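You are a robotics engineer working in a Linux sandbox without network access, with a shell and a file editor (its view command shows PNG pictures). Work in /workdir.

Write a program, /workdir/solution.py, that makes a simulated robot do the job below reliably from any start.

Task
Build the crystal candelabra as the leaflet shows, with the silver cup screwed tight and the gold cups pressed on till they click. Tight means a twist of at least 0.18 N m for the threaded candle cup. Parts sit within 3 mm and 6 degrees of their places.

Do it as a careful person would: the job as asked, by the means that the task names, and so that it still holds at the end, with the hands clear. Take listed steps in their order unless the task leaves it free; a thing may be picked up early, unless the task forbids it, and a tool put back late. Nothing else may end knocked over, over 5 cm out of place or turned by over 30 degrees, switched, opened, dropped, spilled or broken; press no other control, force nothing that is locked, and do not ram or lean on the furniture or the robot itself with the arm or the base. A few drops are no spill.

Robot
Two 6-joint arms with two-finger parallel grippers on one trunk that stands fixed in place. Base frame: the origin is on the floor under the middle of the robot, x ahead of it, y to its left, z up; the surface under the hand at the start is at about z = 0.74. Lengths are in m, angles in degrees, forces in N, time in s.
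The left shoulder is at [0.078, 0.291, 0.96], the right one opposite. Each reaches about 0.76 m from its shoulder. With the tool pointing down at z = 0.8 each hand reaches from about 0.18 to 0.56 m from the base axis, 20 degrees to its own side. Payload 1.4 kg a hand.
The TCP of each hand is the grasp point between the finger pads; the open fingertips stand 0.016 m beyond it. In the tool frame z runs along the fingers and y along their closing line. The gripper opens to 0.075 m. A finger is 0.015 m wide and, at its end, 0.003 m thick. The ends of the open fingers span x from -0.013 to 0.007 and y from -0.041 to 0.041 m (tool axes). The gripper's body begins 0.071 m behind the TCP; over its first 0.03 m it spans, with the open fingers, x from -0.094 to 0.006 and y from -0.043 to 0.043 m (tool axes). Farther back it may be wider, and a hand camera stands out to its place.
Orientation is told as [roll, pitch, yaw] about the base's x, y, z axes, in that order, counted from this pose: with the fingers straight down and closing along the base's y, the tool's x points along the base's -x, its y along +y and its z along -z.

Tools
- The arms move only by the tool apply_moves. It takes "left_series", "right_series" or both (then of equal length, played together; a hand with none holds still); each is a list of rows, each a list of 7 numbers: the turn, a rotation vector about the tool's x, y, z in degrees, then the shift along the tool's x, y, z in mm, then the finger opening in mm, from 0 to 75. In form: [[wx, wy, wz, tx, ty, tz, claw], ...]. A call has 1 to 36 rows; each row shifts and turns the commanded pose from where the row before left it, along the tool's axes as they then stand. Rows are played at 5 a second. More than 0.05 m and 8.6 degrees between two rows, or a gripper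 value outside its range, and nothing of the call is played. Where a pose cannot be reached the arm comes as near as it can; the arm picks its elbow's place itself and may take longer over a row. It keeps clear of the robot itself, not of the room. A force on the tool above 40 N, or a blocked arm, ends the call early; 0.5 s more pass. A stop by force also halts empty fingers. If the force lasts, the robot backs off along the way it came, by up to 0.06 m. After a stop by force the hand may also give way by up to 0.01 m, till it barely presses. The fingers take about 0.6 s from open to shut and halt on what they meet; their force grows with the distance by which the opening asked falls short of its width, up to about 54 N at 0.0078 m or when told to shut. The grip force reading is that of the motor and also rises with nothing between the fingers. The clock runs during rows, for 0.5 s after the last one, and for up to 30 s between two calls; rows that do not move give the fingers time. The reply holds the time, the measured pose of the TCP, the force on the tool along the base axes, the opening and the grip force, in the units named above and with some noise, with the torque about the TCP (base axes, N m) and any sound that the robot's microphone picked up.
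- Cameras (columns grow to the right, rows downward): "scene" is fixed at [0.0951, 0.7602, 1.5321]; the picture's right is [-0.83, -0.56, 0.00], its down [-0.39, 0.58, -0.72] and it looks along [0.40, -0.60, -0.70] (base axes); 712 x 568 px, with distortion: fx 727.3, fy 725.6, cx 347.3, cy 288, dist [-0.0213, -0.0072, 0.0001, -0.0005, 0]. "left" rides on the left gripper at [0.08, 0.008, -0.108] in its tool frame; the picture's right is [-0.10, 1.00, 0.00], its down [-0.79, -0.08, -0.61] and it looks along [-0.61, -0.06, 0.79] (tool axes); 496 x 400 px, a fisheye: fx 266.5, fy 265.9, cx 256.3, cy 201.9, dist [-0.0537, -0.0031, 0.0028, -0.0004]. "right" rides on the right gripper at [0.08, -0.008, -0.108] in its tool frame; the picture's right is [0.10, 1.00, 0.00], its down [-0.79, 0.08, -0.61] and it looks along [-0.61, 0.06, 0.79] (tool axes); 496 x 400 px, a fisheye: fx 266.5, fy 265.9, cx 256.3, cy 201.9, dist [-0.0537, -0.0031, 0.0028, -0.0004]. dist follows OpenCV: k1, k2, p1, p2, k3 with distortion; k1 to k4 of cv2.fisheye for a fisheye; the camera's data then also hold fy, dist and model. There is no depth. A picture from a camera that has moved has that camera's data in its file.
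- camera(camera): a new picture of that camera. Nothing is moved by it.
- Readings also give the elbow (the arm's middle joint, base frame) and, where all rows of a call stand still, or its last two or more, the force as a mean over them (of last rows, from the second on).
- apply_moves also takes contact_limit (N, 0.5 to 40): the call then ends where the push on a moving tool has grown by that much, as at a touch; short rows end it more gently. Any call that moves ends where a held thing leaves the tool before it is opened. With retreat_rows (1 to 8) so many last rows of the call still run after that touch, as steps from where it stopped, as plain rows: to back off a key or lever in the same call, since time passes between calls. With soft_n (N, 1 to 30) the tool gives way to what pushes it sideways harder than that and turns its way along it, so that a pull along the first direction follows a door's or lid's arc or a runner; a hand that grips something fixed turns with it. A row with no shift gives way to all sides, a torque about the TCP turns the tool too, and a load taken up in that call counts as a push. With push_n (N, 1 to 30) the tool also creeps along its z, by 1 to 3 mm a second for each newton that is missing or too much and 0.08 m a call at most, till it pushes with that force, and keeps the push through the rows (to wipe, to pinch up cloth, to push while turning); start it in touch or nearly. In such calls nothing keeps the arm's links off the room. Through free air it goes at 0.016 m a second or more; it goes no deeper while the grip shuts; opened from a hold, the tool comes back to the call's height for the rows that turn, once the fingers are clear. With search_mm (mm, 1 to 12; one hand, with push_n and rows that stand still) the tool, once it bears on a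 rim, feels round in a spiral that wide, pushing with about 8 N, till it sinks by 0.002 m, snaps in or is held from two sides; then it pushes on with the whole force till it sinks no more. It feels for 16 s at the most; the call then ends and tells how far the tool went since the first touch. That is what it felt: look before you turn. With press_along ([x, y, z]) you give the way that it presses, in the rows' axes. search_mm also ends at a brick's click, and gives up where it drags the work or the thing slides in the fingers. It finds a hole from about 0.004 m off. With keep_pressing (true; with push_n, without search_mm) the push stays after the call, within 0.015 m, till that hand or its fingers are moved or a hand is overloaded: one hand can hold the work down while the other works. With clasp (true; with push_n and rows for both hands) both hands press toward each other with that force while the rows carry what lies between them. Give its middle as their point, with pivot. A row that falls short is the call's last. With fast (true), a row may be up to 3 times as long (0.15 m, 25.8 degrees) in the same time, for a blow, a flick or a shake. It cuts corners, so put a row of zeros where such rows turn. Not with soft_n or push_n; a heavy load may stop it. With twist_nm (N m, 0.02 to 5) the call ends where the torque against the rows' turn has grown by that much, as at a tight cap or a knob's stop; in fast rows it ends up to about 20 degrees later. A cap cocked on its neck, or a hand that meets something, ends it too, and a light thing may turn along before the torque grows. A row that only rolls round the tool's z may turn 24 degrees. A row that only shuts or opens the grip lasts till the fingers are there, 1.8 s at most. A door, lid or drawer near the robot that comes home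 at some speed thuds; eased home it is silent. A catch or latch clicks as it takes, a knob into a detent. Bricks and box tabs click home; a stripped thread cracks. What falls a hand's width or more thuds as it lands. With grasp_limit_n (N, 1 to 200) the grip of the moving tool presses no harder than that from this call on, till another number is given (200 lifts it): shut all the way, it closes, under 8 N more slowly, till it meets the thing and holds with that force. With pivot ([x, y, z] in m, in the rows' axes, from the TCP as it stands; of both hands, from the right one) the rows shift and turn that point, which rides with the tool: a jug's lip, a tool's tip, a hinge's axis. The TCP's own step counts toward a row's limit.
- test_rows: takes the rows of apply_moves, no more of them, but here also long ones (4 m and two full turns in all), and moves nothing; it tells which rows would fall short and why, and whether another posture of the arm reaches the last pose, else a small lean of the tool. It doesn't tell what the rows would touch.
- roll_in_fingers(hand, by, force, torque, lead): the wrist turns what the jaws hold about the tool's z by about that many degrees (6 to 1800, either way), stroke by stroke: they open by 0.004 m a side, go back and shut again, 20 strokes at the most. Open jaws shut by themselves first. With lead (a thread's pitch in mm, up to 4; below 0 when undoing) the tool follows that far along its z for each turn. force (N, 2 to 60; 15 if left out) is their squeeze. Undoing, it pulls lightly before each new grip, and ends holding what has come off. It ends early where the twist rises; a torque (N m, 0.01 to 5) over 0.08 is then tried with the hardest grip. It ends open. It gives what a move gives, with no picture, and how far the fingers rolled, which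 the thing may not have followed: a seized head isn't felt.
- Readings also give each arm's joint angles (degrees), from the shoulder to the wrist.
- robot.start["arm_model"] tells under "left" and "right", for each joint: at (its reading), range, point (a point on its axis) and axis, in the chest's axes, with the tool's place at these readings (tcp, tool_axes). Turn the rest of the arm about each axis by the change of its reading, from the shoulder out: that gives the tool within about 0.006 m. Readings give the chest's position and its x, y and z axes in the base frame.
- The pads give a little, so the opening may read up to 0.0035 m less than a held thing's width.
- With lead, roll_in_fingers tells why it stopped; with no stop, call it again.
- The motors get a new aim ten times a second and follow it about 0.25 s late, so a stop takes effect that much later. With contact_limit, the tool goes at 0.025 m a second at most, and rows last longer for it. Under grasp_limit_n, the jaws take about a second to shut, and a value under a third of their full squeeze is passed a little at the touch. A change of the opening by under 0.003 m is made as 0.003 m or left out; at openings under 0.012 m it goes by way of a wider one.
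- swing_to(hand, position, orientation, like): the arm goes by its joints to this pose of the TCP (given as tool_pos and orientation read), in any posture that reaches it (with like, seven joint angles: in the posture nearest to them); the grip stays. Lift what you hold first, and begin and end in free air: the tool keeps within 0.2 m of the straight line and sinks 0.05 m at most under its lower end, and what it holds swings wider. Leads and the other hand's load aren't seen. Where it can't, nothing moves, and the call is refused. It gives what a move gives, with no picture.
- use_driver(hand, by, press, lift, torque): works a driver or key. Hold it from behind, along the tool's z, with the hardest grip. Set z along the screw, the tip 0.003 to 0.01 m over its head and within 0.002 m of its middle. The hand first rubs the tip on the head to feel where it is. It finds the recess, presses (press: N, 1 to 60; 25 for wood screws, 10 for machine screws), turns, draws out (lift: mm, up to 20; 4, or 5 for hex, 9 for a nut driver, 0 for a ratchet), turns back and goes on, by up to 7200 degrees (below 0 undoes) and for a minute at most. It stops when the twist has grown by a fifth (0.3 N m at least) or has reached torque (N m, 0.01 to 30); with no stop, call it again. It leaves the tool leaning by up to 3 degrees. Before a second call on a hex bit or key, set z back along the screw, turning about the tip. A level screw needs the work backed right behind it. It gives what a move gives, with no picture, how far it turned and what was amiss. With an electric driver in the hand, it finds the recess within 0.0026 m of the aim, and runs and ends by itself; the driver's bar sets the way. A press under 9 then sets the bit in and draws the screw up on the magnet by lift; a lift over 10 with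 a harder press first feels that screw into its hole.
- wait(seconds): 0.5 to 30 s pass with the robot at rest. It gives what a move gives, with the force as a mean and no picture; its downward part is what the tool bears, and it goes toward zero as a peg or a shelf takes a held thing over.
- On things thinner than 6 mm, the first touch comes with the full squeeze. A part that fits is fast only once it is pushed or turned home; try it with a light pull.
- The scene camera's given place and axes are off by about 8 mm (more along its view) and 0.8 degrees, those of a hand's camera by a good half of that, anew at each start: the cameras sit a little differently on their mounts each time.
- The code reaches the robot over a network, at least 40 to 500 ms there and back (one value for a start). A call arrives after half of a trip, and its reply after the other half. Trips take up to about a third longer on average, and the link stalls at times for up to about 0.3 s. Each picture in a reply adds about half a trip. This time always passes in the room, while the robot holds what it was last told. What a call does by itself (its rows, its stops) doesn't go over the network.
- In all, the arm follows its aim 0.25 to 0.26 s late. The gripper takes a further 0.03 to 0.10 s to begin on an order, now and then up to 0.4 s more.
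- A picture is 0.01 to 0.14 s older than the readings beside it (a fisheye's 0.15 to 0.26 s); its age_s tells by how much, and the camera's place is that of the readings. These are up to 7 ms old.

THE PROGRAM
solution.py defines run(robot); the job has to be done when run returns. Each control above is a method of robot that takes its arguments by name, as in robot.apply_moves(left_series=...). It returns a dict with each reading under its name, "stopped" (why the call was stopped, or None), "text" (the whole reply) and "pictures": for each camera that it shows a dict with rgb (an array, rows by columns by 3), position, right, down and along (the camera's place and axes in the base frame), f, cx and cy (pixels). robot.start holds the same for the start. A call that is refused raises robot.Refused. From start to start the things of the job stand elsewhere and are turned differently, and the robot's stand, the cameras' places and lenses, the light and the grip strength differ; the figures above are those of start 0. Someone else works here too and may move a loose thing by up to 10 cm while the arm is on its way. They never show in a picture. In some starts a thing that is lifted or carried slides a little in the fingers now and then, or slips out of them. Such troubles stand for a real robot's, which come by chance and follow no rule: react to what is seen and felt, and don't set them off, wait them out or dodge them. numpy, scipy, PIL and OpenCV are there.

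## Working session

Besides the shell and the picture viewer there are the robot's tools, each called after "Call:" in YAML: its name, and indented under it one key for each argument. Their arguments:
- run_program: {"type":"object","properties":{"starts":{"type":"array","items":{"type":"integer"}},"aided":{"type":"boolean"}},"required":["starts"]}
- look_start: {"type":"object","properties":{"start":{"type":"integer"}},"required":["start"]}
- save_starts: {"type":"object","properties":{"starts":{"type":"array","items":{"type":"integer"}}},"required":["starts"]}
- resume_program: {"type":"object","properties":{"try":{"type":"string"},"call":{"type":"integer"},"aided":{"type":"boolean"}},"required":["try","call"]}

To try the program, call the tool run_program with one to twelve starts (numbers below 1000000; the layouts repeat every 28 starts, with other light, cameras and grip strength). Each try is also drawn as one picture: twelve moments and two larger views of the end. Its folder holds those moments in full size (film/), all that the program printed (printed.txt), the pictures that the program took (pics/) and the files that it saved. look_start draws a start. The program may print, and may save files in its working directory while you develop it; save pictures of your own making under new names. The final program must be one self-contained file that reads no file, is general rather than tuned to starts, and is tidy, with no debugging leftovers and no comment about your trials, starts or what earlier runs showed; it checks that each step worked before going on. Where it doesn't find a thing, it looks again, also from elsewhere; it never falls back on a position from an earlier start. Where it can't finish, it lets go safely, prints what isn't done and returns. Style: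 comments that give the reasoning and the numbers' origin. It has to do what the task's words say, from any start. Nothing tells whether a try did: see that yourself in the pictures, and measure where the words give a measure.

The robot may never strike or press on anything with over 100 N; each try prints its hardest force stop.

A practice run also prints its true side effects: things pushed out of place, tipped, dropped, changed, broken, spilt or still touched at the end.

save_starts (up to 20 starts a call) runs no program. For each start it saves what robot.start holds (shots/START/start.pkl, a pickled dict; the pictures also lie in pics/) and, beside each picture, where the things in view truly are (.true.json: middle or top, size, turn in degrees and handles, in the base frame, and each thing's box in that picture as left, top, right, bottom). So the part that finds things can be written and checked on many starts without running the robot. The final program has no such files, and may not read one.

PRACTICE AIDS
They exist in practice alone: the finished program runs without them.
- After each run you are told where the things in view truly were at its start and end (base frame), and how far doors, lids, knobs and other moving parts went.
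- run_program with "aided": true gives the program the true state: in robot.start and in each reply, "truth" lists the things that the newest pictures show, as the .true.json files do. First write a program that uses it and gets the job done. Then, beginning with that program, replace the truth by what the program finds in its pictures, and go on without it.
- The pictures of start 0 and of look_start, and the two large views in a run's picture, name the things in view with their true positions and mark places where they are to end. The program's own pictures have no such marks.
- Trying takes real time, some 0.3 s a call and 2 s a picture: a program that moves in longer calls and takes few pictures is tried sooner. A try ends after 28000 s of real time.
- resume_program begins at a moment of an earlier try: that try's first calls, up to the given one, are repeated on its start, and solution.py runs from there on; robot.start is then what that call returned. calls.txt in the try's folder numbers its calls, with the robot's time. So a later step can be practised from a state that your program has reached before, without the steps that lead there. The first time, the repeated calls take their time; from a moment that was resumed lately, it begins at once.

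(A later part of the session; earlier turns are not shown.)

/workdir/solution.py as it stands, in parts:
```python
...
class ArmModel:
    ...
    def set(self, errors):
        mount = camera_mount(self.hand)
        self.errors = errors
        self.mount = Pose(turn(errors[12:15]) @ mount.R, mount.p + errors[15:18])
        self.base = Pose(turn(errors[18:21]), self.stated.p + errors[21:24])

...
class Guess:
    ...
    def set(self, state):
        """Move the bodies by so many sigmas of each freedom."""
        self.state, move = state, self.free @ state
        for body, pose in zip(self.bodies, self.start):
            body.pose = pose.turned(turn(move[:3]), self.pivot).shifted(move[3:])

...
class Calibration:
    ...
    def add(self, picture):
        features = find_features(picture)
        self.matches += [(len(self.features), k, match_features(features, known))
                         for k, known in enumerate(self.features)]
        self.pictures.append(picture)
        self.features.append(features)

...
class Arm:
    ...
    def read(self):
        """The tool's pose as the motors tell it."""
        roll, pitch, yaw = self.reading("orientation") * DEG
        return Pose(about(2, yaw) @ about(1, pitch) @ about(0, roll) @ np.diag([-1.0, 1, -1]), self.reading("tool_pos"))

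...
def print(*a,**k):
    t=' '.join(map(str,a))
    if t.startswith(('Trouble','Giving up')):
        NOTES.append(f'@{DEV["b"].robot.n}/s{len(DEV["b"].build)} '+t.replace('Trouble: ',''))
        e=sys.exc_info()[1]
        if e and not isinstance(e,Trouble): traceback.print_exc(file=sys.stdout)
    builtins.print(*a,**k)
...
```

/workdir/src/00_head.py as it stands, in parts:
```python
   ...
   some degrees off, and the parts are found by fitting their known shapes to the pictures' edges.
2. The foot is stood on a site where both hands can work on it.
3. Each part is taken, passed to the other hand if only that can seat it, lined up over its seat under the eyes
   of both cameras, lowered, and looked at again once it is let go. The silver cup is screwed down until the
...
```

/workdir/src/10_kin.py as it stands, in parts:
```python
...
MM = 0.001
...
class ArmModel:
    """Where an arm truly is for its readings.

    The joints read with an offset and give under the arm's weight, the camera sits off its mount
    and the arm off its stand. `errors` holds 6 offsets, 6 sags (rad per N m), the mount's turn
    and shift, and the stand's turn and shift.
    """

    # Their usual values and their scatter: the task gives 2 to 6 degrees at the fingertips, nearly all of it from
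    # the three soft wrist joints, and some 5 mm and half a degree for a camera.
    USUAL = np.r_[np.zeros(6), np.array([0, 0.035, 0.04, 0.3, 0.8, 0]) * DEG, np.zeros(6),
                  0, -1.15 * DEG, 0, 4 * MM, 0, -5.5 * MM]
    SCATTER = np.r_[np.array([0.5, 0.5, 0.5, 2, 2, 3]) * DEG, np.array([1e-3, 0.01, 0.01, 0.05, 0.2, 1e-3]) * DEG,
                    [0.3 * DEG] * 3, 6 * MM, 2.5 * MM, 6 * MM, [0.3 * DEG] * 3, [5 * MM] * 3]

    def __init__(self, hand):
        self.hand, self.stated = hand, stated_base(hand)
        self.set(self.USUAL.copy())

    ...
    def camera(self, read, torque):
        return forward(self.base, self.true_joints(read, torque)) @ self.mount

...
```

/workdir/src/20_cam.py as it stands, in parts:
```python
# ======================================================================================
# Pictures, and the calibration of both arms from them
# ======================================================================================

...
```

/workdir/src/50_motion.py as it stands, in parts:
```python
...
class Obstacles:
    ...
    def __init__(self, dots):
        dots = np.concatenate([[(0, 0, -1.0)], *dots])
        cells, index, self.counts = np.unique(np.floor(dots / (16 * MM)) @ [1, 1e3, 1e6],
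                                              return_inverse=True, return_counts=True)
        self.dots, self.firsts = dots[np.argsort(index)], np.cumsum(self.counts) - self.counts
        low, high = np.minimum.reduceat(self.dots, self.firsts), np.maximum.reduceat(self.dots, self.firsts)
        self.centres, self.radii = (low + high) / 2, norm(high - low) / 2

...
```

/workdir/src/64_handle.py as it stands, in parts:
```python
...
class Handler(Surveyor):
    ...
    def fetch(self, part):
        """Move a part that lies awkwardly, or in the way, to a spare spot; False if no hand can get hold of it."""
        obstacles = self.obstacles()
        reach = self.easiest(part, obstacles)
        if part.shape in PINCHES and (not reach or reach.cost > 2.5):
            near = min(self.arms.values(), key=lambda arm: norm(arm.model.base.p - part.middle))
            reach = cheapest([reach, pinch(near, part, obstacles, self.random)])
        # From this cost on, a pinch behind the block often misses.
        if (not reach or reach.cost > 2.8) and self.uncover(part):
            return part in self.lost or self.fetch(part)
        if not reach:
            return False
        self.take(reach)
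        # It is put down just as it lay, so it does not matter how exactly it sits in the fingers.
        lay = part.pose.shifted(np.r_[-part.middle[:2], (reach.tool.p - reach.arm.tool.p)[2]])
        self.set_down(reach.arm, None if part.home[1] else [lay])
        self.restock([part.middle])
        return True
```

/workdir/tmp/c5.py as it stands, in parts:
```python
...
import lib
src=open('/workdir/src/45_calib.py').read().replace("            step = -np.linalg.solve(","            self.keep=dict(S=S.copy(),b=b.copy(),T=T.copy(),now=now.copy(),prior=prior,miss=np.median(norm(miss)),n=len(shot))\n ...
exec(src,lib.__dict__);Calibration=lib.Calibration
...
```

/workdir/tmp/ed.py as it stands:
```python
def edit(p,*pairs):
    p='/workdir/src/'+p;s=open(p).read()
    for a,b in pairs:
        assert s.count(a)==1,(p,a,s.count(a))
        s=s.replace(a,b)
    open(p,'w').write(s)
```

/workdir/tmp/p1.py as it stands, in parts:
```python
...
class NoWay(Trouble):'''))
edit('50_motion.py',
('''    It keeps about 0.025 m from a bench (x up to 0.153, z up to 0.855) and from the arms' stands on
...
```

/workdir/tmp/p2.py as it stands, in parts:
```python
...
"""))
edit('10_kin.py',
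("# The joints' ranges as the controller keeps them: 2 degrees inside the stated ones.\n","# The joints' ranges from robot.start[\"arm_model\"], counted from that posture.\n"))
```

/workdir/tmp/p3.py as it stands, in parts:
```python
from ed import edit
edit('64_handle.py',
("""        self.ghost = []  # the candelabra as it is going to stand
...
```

```bash
cd /workdir; cat src/70_build.py; cat src/x_dev.py
```

```text
# ======================================================================================
# The job
# ======================================================================================

# The leaflet's steps: the part, the step whose part bears it, its place on that one and the height at which
# it first engages (mm). The heights add up from the parts' sizes. The far drop is hung first, so that the
# hand need not reach over the others.
STEPS = [(FOOT, None, (0, 0, 0), 0),
         (LARGE_BALL, 0, (0, 0, 26), ROD_TOP), (RING, 0, (0, 0, 60), ROD_TOP), (LARGE_BALL, 0, (0, 0, 74), ROD_TOP),
         (CROSS_ARM, 0, (0, 0, 108), ROD_TOP),
         *[(DROP, 4, eye - (0, 0, 37), 10) for eye in EYES[[3, 0, 1, 2]]],
         (SMALL_BALL, 0, (0, 0, 124), ROD_TOP), (DISH, 0, (0, 0, 154), ROD_TOP),
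         *[(DISH, 4, post + (0, 0, 28), 42) for post in POSTS],
         (SILVER_CUP, 0, (0, 0, 163), ROD_TOP), *[(GOLD_CUP, 4, post + (0, 0, 33), 42) for post in POSTS],
         (CANDLE, 13, (0, 0, 19), 41), (CANDLE, 14, (0, 0, 13), 35), (CANDLE, 15, (0, 0, 13), 35)]
# What a step may fail with: besides a Trouble, geometry that has no solution shows as one of the others.
MISHAPS = (Trouble, ValueError, LookupError, ArithmeticError, cv2.error)


def ghost_at(site):
    """The finished candelabra at a site, step by step."""
    bodies = [Body(FOOT, Pose(about(2, 90 * DEG), site))]
    for shape, host, place, _ in STEPS[1:]:
        bodies.append(Body(shape, bodies[host].pose @ placed(np.array(place) * MM)))
    return bodies


class Builder(Fitter):
    """Works through the leaflet."""

    def __init__(self, robot):
        super().__init__(robot)
        self.build = {}  # for each step that is done, its part

    def loose(self, shape):
        """The parts of a shape that are still to be used; lost ones are looked for once they are needed."""
        for looked in (False, True):
            if parts := [part for part in self.parts if part.shape is shape and not part.built]:
                return parts
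            if not looked:
                self.restock([part.middle for part in self.lost if part.pose and part.shape is shape])
        raise Trouble(f"no {shape.name} is to be found")

    def choose_site(self):
        """The site in front of the chest where least is in the way."""
        sites = grid(np.arange(0.32, 0.45, 0.01), np.arange(-0.14, 0.15, 0.01), [TABLE]).reshape(-1, 3)
        sites = sites[from_shoulder(sites) < 0.395]  # farther out no hand can point straight down at the silver cup
        outlines = [body.dots()[:, :2] for body in ghost_at(np.zeros(3))]
        base, whole = cKDTree(outlines[0]), cKDTree(np.concatenate(outlines))
        # For each kind of thing: what it has to be clear of, from and to which distance (mm) that matters, and how
        # much. What is used early has only the foot to fear; what stays where it is must leave room for the hands.
        needs = {FOOT: (base, 0, 1, 0), LARGE_BALL: (base, 10, 30, 1), RING: (base, 10, 30, 1),
                 CROSS_ARM: (base, 10, 30, 3), EMPTY_BLOCK: (whole, 10, 50, 20), CANDLE_BLOCK: (whole, 10, 110, 20),
                 None: (whole, 10, 50, 20)}
        cost = 4 * np.abs(sites[:, 1])
        for shape, dots in [(part.shape, part.dots()) for part in self.parts if not part.host] + [(None, self.clutter)]:
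            tree, near, far, weight = needs.get(shape, (whole, 15, 70, 1))
            offsets = (thin_out(dots * [1, 1, 0], 8 * MM) - sites[:, None])[..., :2]
            gap = tree.query(offsets, distance_upper_bound=far * MM)[0].min(1, initial=1) / MM
            cost += weight * np.clip((far - gap) / (far - near), 0, 1) ** 2
        return sites[np.argmin(cost)]

    def in_the_way(self, part):
        """Whether a part lies where the foot is to stand, or could not be reached once the work has grown."""
        if part.shape not in PINCHES and part.shape is not CROSS_ARM or norm(part.middle - self.ghost[0].middle) > 0.3:
            return False
        if not part.host and self.ghost[0].distance(part.dots()).min() < 10 * MM:
            return True
        last = max(k for k, body in enumerate(self.ghost) if body.shape is part.shape)
        now, then = (self.easiest(part, self.obstacles(but=self.loose(FOOT), more=self.ghost[:k])) for k in (0, last))
        return bool(now) and (not then or then.cost > now.cost + 1.2)

    def place_foot(self):
        """Clear a site and stand the foot on it."""
        foot, = self.loose(FOOT)
        self.ghost = self.ghost or ghost_at(self.choose_site())
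        site = self.ghost[0].pose.p
        for _ in range(len(STEPS)):
            if parts := [part for part in self.parts if self.in_the_way(part)]:
                self.fetch_one(parts)
            else:
                break
        if norm(foot.pose.p - site) > 8 * MM:
            if not (plan := self.plan([foot], self.ghost[0])):
                raise Trouble("no hand can move the foot")
            arm = plan[1].arm
            self.take(plan[1])
            self.see_held(arm, [self.picture(arm)])
            self.set_down(arm, site=site)
            foot.pose = placed(np.r_[foot.pose.p[:2], TABLE])
            if not self.confirm(foot, [self.picture(arm)]) or norm(foot.pose.p - site) > 8 * MM:
                self.miss(foot)
                raise Trouble("the foot does not stand at its site")
        foot.built, self.ghost = True, ghost_at(foot.pose.p)
        return foot

    def fetch_one(self, parts):
        """Move one of these parts to a spare spot or, if none can be got hold of, one of their neighbours."""
        near = [other for part in parts for other in self.others(*parts) if other.shape in PINCHES and not other.built
                and norm(other.middle - part.middle) < 0.1]
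        for part in sorted(parts, key=lambda part: part.misses) + near:
            if self.fetch(part):
                return
        raise Trouble(f"no hand can get hold of the {parts[0]}")

    def pick(self, seat):
        """Get a part for a seat into a hand; returns the arm, and the other hand's ways if that is to take over."""
        for arm in self.arms.values():
            if arm.held:  # from the try before
                if arm.held.shape is seat.shape and arm.grip.square:
                    return arm, None
                self.set_down(arm)
        # A part that is very awkward to take where it lies is first moved with whatever grip is easiest.
        for limit in (7, np.inf, np.inf, np.inf):
            if (plan := self.plan(parts := self.loose(seat.shape), seat.entered())) and plan[0] < limit:
                self.take(plan[1])
                return plan[1].arm, plan[2]
            self.fetch_one(parts)
        raise Trouble(f"no hand can bring the {seat.shape.name} to its place")

    def install(self, seat):
        """Bring a part to its seat, and return it."""
        arm, puts = self.pick(seat)
        part = arm.held
        self.see_held(arm, [self.picture(arm)])
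        if puts or not self.present(arm, seat):
            self.hand_over(arm, puts or ways_to_put(arm.other, seat.entered(), self.obstacles()))
            if not self.present(arm := arm.other, seat):
                raise Trouble(f"the {part} sits awry in the fingers")
        self.heard = ""
        try:
            self.sink(arm, seat, self.enter(arm, seat))
            if part.shape is GOLD_CUP:
                self.press(arm)
            self.let_go(arm)
        except Slip:  # it may well have slid into its place
            self.regain(part, part.pose)
            arm.set_claw(arm.width + SPARE)
        part.pose = Pose(swing(part.pose.axis, UP) @ part.pose.R, seat.host.pose @ seat.place)
        self.back_off(arm)
        if not self.sits(part, seat, [self.picture(arm), self.picture(arm.other)]):
            self.lose(part)
            raise Trouble(f"the {part} does not show in its place")
        if part.shape is CROSS_ARM and part.pose.R[1, 0] < 0:
            part.pose = part.pose @ spun(math.pi)  # both ends are alike; the steps count from the left one
        return part

    def free_hands(self, keep=False):
        """Set down (or keep) the part in hand and let go of anything else, wherever a step was broken off."""
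        for arm in sorted(self.arms.values(), key=lambda arm: bool(arm.held)):
            arm.relax()
            if arm.held and not arm.held.built:
                if not keep:
                    self.set_down(arm)
            elif arm.held or not arm.claw:
                arm.held = None
                arm.set_claw(min(max(arm.gap, arm.width or 0) + SPARE, WIDE_OPEN))
                self.back_off(arm)

    def recover(self, keep):
        """Lift the hands over whatever may have been moved, free them, and look for what has got lost."""
        for arm in self.arms.values():
            for veil in self.veils():
                under = veil[0, 2] + 25 * MM - TABLE - min(height(body) for body in arm.bodies() + [arm.held] if body)
                if under > 0 and norm(veil - arm.tool.p).min() < 0.15:
                    q = arm.line(arm.tool, arm.tool.shifted(UP * under))
                    arm.glide(forward(arm.model.base, q[max(0, np.argmin(np.r_[arm.model.slack(q) > 0, False]) - 1)]))
        self.free_hands(keep and not self.veils())
        if not any(arm.held for arm in self.arms.values()):
            self.restock([part.middle for part in self.lost if part.pose], thorough=bool(self.veils()))

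    def insist(self, action, *arguments, tries=8):
        """Do something; when it goes wrong, tidy up and begin it again, every other time with the part still in hand.

        A posture that has failed is shunned from then on. A surprise counts as a third of a try only.
        """
        failures = surprises = 0
        for arm in self.arms.values():
            arm.shunned = arm.shunned[:0]
        while failures + surprises / 3 < tries:
            try:
                self.attempt = None
                if failures or surprises:
                    self.recover(keep=bool(self.build) and (failures % 2 or not failures))
                return action(*arguments)
            except Surprise as trouble:
                print(f"Trouble: {trouble}.")
                surprises += 1
            except MISHAPS as trouble:
                print(f"Trouble: {trouble}.")
                failures += 1
                for arm, posture in [self.attempt] if self.attempt else []:
                    arm.shunned = np.r_[arm.shunned, [posture]]
        raise Trouble("too many tries have failed")

    def seat(self, step):
        shape, host, place, top = STEPS[step]
        return Seat(shape, self.build[host], place, top)

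    def do_step(self, step):
        """Do one step of the leaflet; it counts as done only once it has been seen, heard or felt to be."""
        if not step:
            self.build[step] = self.insist(self.place_foot)
            return
        part = self.insist(lambda: self.install(self.seat(step)))
        if part.shape is SILVER_CUP:
            self.insist(self.tighten, part)
        if part.shape is GOLD_CUP and not part.fast:
            self.insist(self.press_again, part, tries=3)
        self.build[step] = part

    def inspect(self):
        """Look the finished work over; a drop or a candle that has been knocked out since counts as not done."""
        pictures = self.view_build(self.build[4])
        for step, part in list(self.build.items()):
            if part.shape in (DROP, CANDLE) and not self.sits(part, self.seat(step), pictures):
                del self.build[step]
                self.lose(part)

    def assemble(self):
        """Find the kit, work through the leaflet, and mend what the last look shows to be amiss."""
        spots = self.insist(self.survey, tries=2)
        self.insist(lambda: self.restock(spots, thorough=bool(self.veils())), tries=3)
        for _ in range(2):
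            for step in range(len(STEPS)):
                if step not in self.build:
                    self.do_step(step)
            self.insist(self.inspect, tries=2)
            if len(self.build) == len(STEPS):
                break

    def withdraw(self):
        """Set down whatever is still held, and take both hands clear of the work."""
        self.free_hands()
        for arm in self.arms.values():
            self.park(arm)


def run(robot):
    builder = Builder(robot)
    for stage in (builder.assemble, lambda: builder.insist(builder.withdraw, tries=3)):
        try:
            stage()
        except MISHAPS as trouble:
            print(f"Giving up: {trouble}.")
    undone = collections.Counter(shape.name for step, (shape, *_) in enumerate(STEPS) if step not in builder.build)
    if undone:
        print("Not done:", ", ".join(f"{count} x {name}" for name, count in undone.items()))
    else:
        print("The candelabra is built.")

# ---------------- development harness (never part of the final program) ----------------
import pickle, os, time, traceback
np.set_printoptions(precision=2,suppress=True,linewidth=170)
SHAPES={s.name:s for s in COLOURS}
class Counted:
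    def __init__(s,robot,n=0): s.r,s.n,s.start,s.pics,s.spent=robot,n,robot.start,[],0.
    def __getattr__(s,name):
        if name=='Refused': return s.r.Refused
        def f(**kw):
            t=time.time();r=getattr(s.r,name)(**kw);s.n+=1;s.spent+=time.time()-t
            if name!='camera' and name!='test_rows':
                extra=[l for l in r['text'].split('\n') if not l.startswith(('t:','left_','right_','chest','left joints','right joints'))]
                if extra: print(f'   [{s.n}] {name}:',' | '.join(extra))
            return r
        return f
def P2(p): return None if p is None else (p.R,p.p)
def snapshot(rig,**more):
    allp=rig.parts+rig.lost+[r for p in rig.lost for r,_ in p.riders]
    ix=lambda p:None if p is None else allp.index(p)
    def enc(p):
        return dict(host=ix(p.host),built=p.built,place=p.place,fast=p.fast,score=p.score,misses=p.misses,home=p.home and (P2(p.home[0]),ix(p.home[1])),riders=[(ix(r),P2(q)) for r,q in p.riders] if p in rig.lost else [])
    return dict(n=rig.robot.n,parts=[(p.shape.name,P2(p.pose),enc(p)) for p in allp],counts=(len(rig.parts),len(rig.lost)),clutter=rig.clutter,barred=np.packbits(rig.barred) if np.ndim(rig.barred) else None,
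        ghost=[(b.shape.name,P2(b.pose)) for b in getattr(rig,'ghost',[])],build={k:ix(p) for k,p in getattr(rig,'build',{}).items()},
        arms={h:dict(err=a.model.errors,aim=P2(a.aim),claw=a.claw,load=a.load,held=ix(a.held),in_hand=P2(a.in_hand),width=a.width,g=a.held and (P2(a.grip.tool),)+tuple(a.grip)[1:]) for h,a in rig.arms.items()},reading={k:v for k,v in rig.reading.items() if k not in('pictures','truth')},**more)
def restore(rig,d):
    allp=[]
    for n,p,v in d['parts']: allp.append(Part(SHAPES[n],p and Pose(*p)));vars(allp[-1]).update(v)
    at=lambda i:None if i is None else allp[i]
    for p in allp: p.host=at(p.host);p.home=p.home and (Pose(*p.home[0]),at(p.home[1]));p.riders=[(at(i),Pose(*q)) for i,q in p.riders]
    a,b=d.get('counts',(len(allp),0));rig.parts,rig.lost=allp[:a],allp[a:a+b]
    if 'counts' not in d:
        for p in allp:
            if p.shape is CANDLE: p.host=[q for q in allp if q.shape is CANDLE_BLOCK][0]
    if d.get('barred') is not None: rig.barred=np.unpackbits(d['barred'])[:Chart.CELLS[...,0].size].reshape(Chart.CELLS.shape[:2])>0
    rig.clutter=d['clutter'];rig.ghost=[Body(SHAPES[n],Pose(*p)) for n,p in d.get('ghost',[])];B=d.get('build',[]);rig.build={k:at(i) for k,i in (B.items() if isinstance(B,dict) else enumerate(B))}
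    for k,p in rig.build.items():
        if k and p.place is None: p.place=np.array(STEPS[k][2])*MM
    if 'reading' in d: rig.reading=d['reading']
    for h,a in rig.arms.items():
        e=d['arms'][h];a.model.set(e['err'])
        if 'aim' in e:
            a.aim,a.claw,a.load=Pose(*e['aim']),e['claw'],e['load']
            if e['held'] is not None and 'g' in e: a.held=at(e['held']);a.in_hand=Pose(*e['in_hand']);a.width=e['width'];a.grip=Grip(Pose(*e['g'][0]),*e['g'][1:])
    rig.robot.n=d.get('n',0)
def checkpoint(rig,name,**more):
    pickle.dump(snapshot(rig,**more),open(f'ck_{name}.pkl','wb'));print(f'== checkpoint {name} at call {rig.robot.n} t={rig.reading["t"]}')
def overlay(p,bodies,others=(),size=400,zoom=None,centre=None,gain=1.3,draw=True):
    c=p.project(bodies[0].middle if centre is None else centre)
    r=zoom or min(150,max(14,1.25*bodies[0].shape.radius*p.focal[0]/norm(bodies[0].middle-p.camera.p)))
    k=size/(2*r);M=np.array([[-k,0,size/2+k*c[0]],[0,-k,size/2+k*c[1]]])
    im=cv2.warpAffine(np.clip(p.rgb*gain,0,255).astype('u1'),M,(size,size),flags=cv2.INTER_CUBIC)
    if draw:
        pts,t,w=visible_edges(bodies,p,list(others))
        for x in p.project(pts)@M[:,:2].T+M[:,2]: cv2.circle(im,(int(x[0]*8),int(x[1]*8)),5,(0,255,0),-1,cv2.LINE_AA,3)
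    return im
DEV={'n':0,'rig':None}
_picture=Rig.picture
def picture(self,arm):
    self.rest()
    data=self.robot.camera(camera=arm.hand)['pictures'][arm.hand]
    p=Picture(data,arm.model,arm.gap,arm.other.bodies(),arm.load);p.place(arm.nudge);p.n=self.robot.n;DEV['rig']=self
    os.makedirs('raw',exist_ok=True)
    d=snapshot(self,data=data,hand=arm.hand);d['clutter']=d['barred']=None
    pickle.dump(d,open(f'raw/{p.n:04d}.pkl','wb'))
    return p
Rig.picture=picture
_fit=fit
def fit(guesses,pictures,others=(),**kw):
    _fit(guesses,pictures,others,**kw);out=np.zeros((len(pictures),6))
    if DEV['rig'] is not None and len(pictures)<=3 and not DEV.get('quiet'):
        os.makedirs('dbg',exist_ok=True)
        print(f'   fit@{[p.n for p in pictures]}','; '.join(f"{g.bodies[0].shape.name} s={g.score:.2f} n={g.seen:.0f} d={(g.free@g.state)[3:]/MM} r={(g.free@g.state)[:3]/DEG}" for g in guesses))
        for p,nu in zip(pictures,out):
            keep=p.camera;p.camera=Pose(turn(-nu[:3])@keep.R,keep.p-nu[3:])
            im=overlay(p,[b for g in guesses for b in g.bodies],others,size=320,zoom=None if len(guesses)==1 else 65 if guesses[-1].within<1 else 170);p.camera=keep
            cv2.putText(im,f'{p.n} {p.hand[0]} '+' '.join(f'{g.score:.2f}' for g in guesses),(3,14),0,.5,(255,255,0),1,cv2.LINE_AA)
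            DEV['n']+=1;cv2.imwrite(f'dbg/{p.n:04d}_{DEV["n"]:03d}.jpg',im[:,:,::-1],[1,93])
    return out

def angle_between(a,b): return np.arctan2(norm(np.cross(a,b)),(a*b).sum(-1))
def jlag(a): return (inverse(a.model.stated,a.aim)-inverse(a.model.stated,a.command(a.q,a.load)))/DEG
def tell(a,tag): print(f'   {tag}: lag',a.lag[3:]/MM,'jlag',jlag(a),'tau',load_torque(a.model.base,a.q,a.load)[1:5],'F',a.reading('contact_force'),'gap',round(a.gap/MM,1))

def wrap_method(cls,name,before=None,after=None):
    f=getattr(cls,name)
    def g(self,*a,**k):
        if before: before(self,*a,**k)
        r=f(self,*a,**k)
        if after: after(self,r,*a,**k)
        return r
    setattr(cls,name,g)
def say(rig,*a): print(f'[{rig.robot.n}]',*a)
def rs(r): return f"{r.part} at {r.part.middle[:2]} {r.arm.hand} cost {r.cost:.1f} pitch {r.grip.pitch} z{r.grip.place[2]/MM:.0f} spot {r.grip.spot[::2]/MM} lean {np.arccos(-r.tool.axis[2])/DEG:.0f} lift {r.lift/MM:.1f}"
wrap_method(Handler,'take',lambda s,r:say(s,'TAKE',rs(r)))
wrap_method(Handler,'close_on',None,lambda s,r,a,p,g:say(s,'closed',r,round(a.gap/MM,1),'lag',a.lag[3:]/MM))
wrap_method(Handler,'draw_block',lambda s,b,sh:say(s,'DRAWBLOCK',b.pose.p/MM,sh/MM),lambda s,r,b,sh:say(s,'drawn',r,b.pose.p/MM,b.pose.R[:,0]))
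wrap_method(Handler,'hand_over',lambda s,*a:say(s,'HANDOVER'))
wrap_method(Handler,'set_down',lambda s,a,*x,**k:say(s,'SETDOWN',a.held),lambda s,r,a,*x,**k:say(s,'set down',a.tool.p))
wrap_method(Surveyor,'look_near',lambda s,spot:say(s,'LOOKNEAR',spot,[str(p) for p in s.lost]),lambda s,r,spot:say(s,'still lost',[str(p) for p in s.lost]))
wrap_method(Surveyor,'look_round',lambda s:say(s,'LOOKROUND',[str(p) for p in s.lost]))
wrap_method(Rig,'regain',None,lambda s,r,p,pose,host=None:s.robot.n>79 and say(s,'regain',p,p.middle,p.pose.axis,round(p.score,2)))
wrap_method(Fitter,'lower',None,lambda s,r,a,d,step:say(s,f'lower {d/MM:.1f} short {r/MM:.1f} lag',a.lag[3:]/MM,'z',round((a.held.pose.p[2]-TABLE)/MM,1)))
wrap_method(Fitter,'line_up',lambda s,a,seat,aside:say(s,'line_up',a.hand,aside/MM),lambda s,r,a,seat,aside:say(s,'lined',(a.held.pose.p-r.pose@seat.mouth)/MM,'tilt',round(angle_between(a.held.pose.axis,UP)/DEG,1)))
wrap_method(Fitter,'locate',None,lambda s,r,p,seat,pics:say(s,'locate',p,round(r[0],2),r[1]/MM,round(angle_between(p.pose.axis,UP)/DEG,1)))
wrap_method(Fitter,'has_given_way',None,lambda s,r,a:say(s,'GIVENWAY' if r else 'entered',a.held,round(a.held.score,2)))
_disp=displacement
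def displacement(b,p,o):
    r=_disp(b,p,o)
    if r.any(): builtins.print(f'   [{p.n}] displaced',p.hand,r/MM)
    return r
wrap_method(Fitter,'sits',None,lambda s,r,p,seat,pics:r or say(s,'NOTSEATED',p))
wrap_method(Builder,'recover',lambda s,keep:say(s,'RECOVER',keep))
wrap_method(Builder,'do_step',lambda s,k:print('#####',k,STEPS[k][0].name),lambda s,r,k:checkpoint(s,f'{k+1:02d}'))
wrap_method(Builder,'inspect',lambda s:say(s,'INSPECT'))
wrap_method(Builder,'choose_site',lambda s:(checkpoint(s,'00'),print('found',' '.join(f'{p.shape.name[:4]}{p.score:.2f}' for p in s.parts),'lost',[str(p) for p in s.lost])))
def _stock(s,pics): DEV['quiet']=1
wrap_method(Surveyor,'take_stock',_stock,lambda s,r,p:DEV.update(quiet=0))
wrap_method(Surveyor,'seek',_stock,lambda s,r,p:DEV.update(quiet=0))
CK=open('/workdir/tmp/CK').read().strip()
import builtins,sys
NOTES=[]
def print(*a,**k):
    t=' '.join(map(str,a))
    if t.startswith(('Trouble','Giving up')):
        NOTES.append(f'@{DEV["b"].robot.n}/s{len(DEV["b"].build)} '+t.replace('Trouble: ',''))
        e=sys.exc_info()[1]
        if e and not isinstance(e,Trouble): traceback.print_exc(file=sys.stdout)
    builtins.print(*a,**k)
_run,_init,_survey=run,Builder.__init__,Builder.survey
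def _i(s,robot): _init(s,robot);DEV['b']=s
Builder.__init__=_i
if CK: Builder.survey=lambda s:restore(s,pickle.load(open(CK,'rb'))) or []
def run(robot):
    try: _run(Counted(robot))
    except Exception: traceback.print_exc(file=sys.stdout)
    b=DEV['b']
    builtins.print('.'+' '*2000)
    builtins.print('END steps',len(b.build),'calls',b.robot.n,'t',b.reading['t'],'cpu',round(time.process_time()),'\n'+'\n'.join(NOTES[:14]))
```

```bash
cd /workdir; cp -r src old/src_ctx16
cat > tmp/build.sh <<'EOF'
#!/bin/bash
# build.sh [extra files...]: solution.py = numbered modules + extras
cd /workdir && python3 - "$@" <<'PY'
import glob,sys
text='\n\n\n'.join(open(f).read().strip('\n') for f in sorted(glob.glob('src/[0-9]*.py'))+sys.argv[1:])+'\n'
compile(text,'s','exec');open('solution.py','w').write(text)
PY
EOF
tmp/build.sh; python3 -m pyflakes solution.py 2>&1 | head; python3 -m pycodestyle --max-line-length=120 solution.py 2>&1 | head -3
python3 - <<'EOF'
import ast,re,collections
src=open('/workdir/solution.py').read();t=ast.parse(src)
defs=set()
for n in ast.walk(t):
    if isinstance(n,(ast.FunctionDef,ast.ClassDef)): defs.add(n.name)
    if isinstance(n,ast.Name) and isinstance(n.ctx,ast.Store): defs.add(n.id)
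    if isinstance(n,ast.Attribute) and isinstance(n.ctx,ast.Store): defs.add(n.attr)
use=collections.Counter()
for n in ast.walk(t):
    if isinstance(n,ast.Name) and isinstance(n.ctx,ast.Load): use[n.id]+=1
    if isinstance(n,ast.Attribute) and isinstance(n.ctx,ast.Load): use[n.attr]+=1
print([d for d in defs if not use[d]])
for f in ast.walk(t):
    if isinstance(f,ast.FunctionDef):
        st={n.id for n in ast.walk(f) if isinstance(n,ast.Name) and isinstance(n.ctx,ast.Store)}|{a.arg for a in f.args.args}
        ld={n.id for n in ast.walk(f) if isinstance(n,ast.Name) and isinstance(n.ctx,ast.Load)}
        if st-ld-{'_','self'}: print(f.name,st-ld)
print(max(map(len,src.split('\n'))),len(src.split('\n')))
EOF
cat tmp/ed.py; grep -n -i "trial\|start \|starts\|run " solution.py | head -20
```

```text
python3.13: No module named pyflakes
python3.13: No module named pycodestyle
['run', '__getitem__', '__str__', '_', '__matmul__']
flanks {'self', 'eye'}
__init__ {'cells'}
120 2941
def edit(p,*pairs):
    p='/workdir/src/'+p;s=open(p).read()
    for a,b in pairs:
        assert s.count(a)==1,(p,a,s.count(a))
        s=s.replace(a,b)
    open(p,'w').write(s)
1392:        start = self.tool
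1619:TALL = (FOOT, CANDLE_BLOCK)  # what an arm could run into if it had been moved
2514:        """Start the held part on its seat. A blocked part shows as lag, since the soft wrist gives first."""
2619:        """Run the silver cup down its thread stroke by stroke, then tighten it."""
2682:    """The longest run of tool poses round the cup, clockwise from above, that an arm can pass through."""
```

```bash
cd /workdir/tmp; python3 - <<'EOF'
from ed import edit
edit('00_head.py',('''2. The foot is stood on a site where both hands can work on it.
''','''2. The foot is stood on a site where both hands can work on it. Parts that lie in the way, or too awkwardly for a
   good grip, are moved to spare spots; if the empty block hides one from the hands, it is slid a few centimetres.
'''))
edit('10_kin.py',('''    # Their usual values and their scatter: the task gives 2 to 6 degrees at the fingertips, nearly all of it from
    # the three soft wrist joints, and some 5 mm and half a degree for a camera.
''','''    # What the calibration starts from, and how far it may go from there. The usual values are the part of the errors
    # that belongs to the arms' build: the wrist's sag and the stands' lean. For the scatter the task gives 2 to 6
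    # degrees at the fingertips, which the three soft wrist joints account for, and some 5 mm and half a degree for
    # a camera.
'''))
edit('50_motion.py',('''        cells, index, self.counts = np.unique(np.floor(dots / (16 * MM)) @ [1, 1e3, 1e6],
                                              return_inverse=True, return_counts=True)
''','''        cells = np.floor(dots / (16 * MM)) @ [1, 1e3, 1e6]
        _, index, self.counts = np.unique(cells, return_inverse=True, return_counts=True)
'''))
edit('64_handle.py',('''        # From this cost on, a pinch behind the block often misses.
''','''        # From this cost on, only the very ends of the pads would bear on the part.
'''))
edit('20_cam.py',('''# Pictures, and the calibration of both arms from them
''','''# Pictures
'''))
s=open('/workdir/src/45_calib.py').read()
open('/workdir/src/45_calib.py','w').write('''# ======================================================================================
# Calibrating both arms from their pictures
# ======================================================================================

'''+s.lstrip('\n'))
s=open('/workdir/src/32_parts.py').read()
open('/workdir/src/32_parts.py','w').write('''# ======================================================================================
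# The kit and the robot as shapes
# ======================================================================================

'''+s.lstrip('\n'))
EOF
cd /workdir; tmp/build.sh src/x_dev.py; cat tmp/CK
```

```text
(no output)
```

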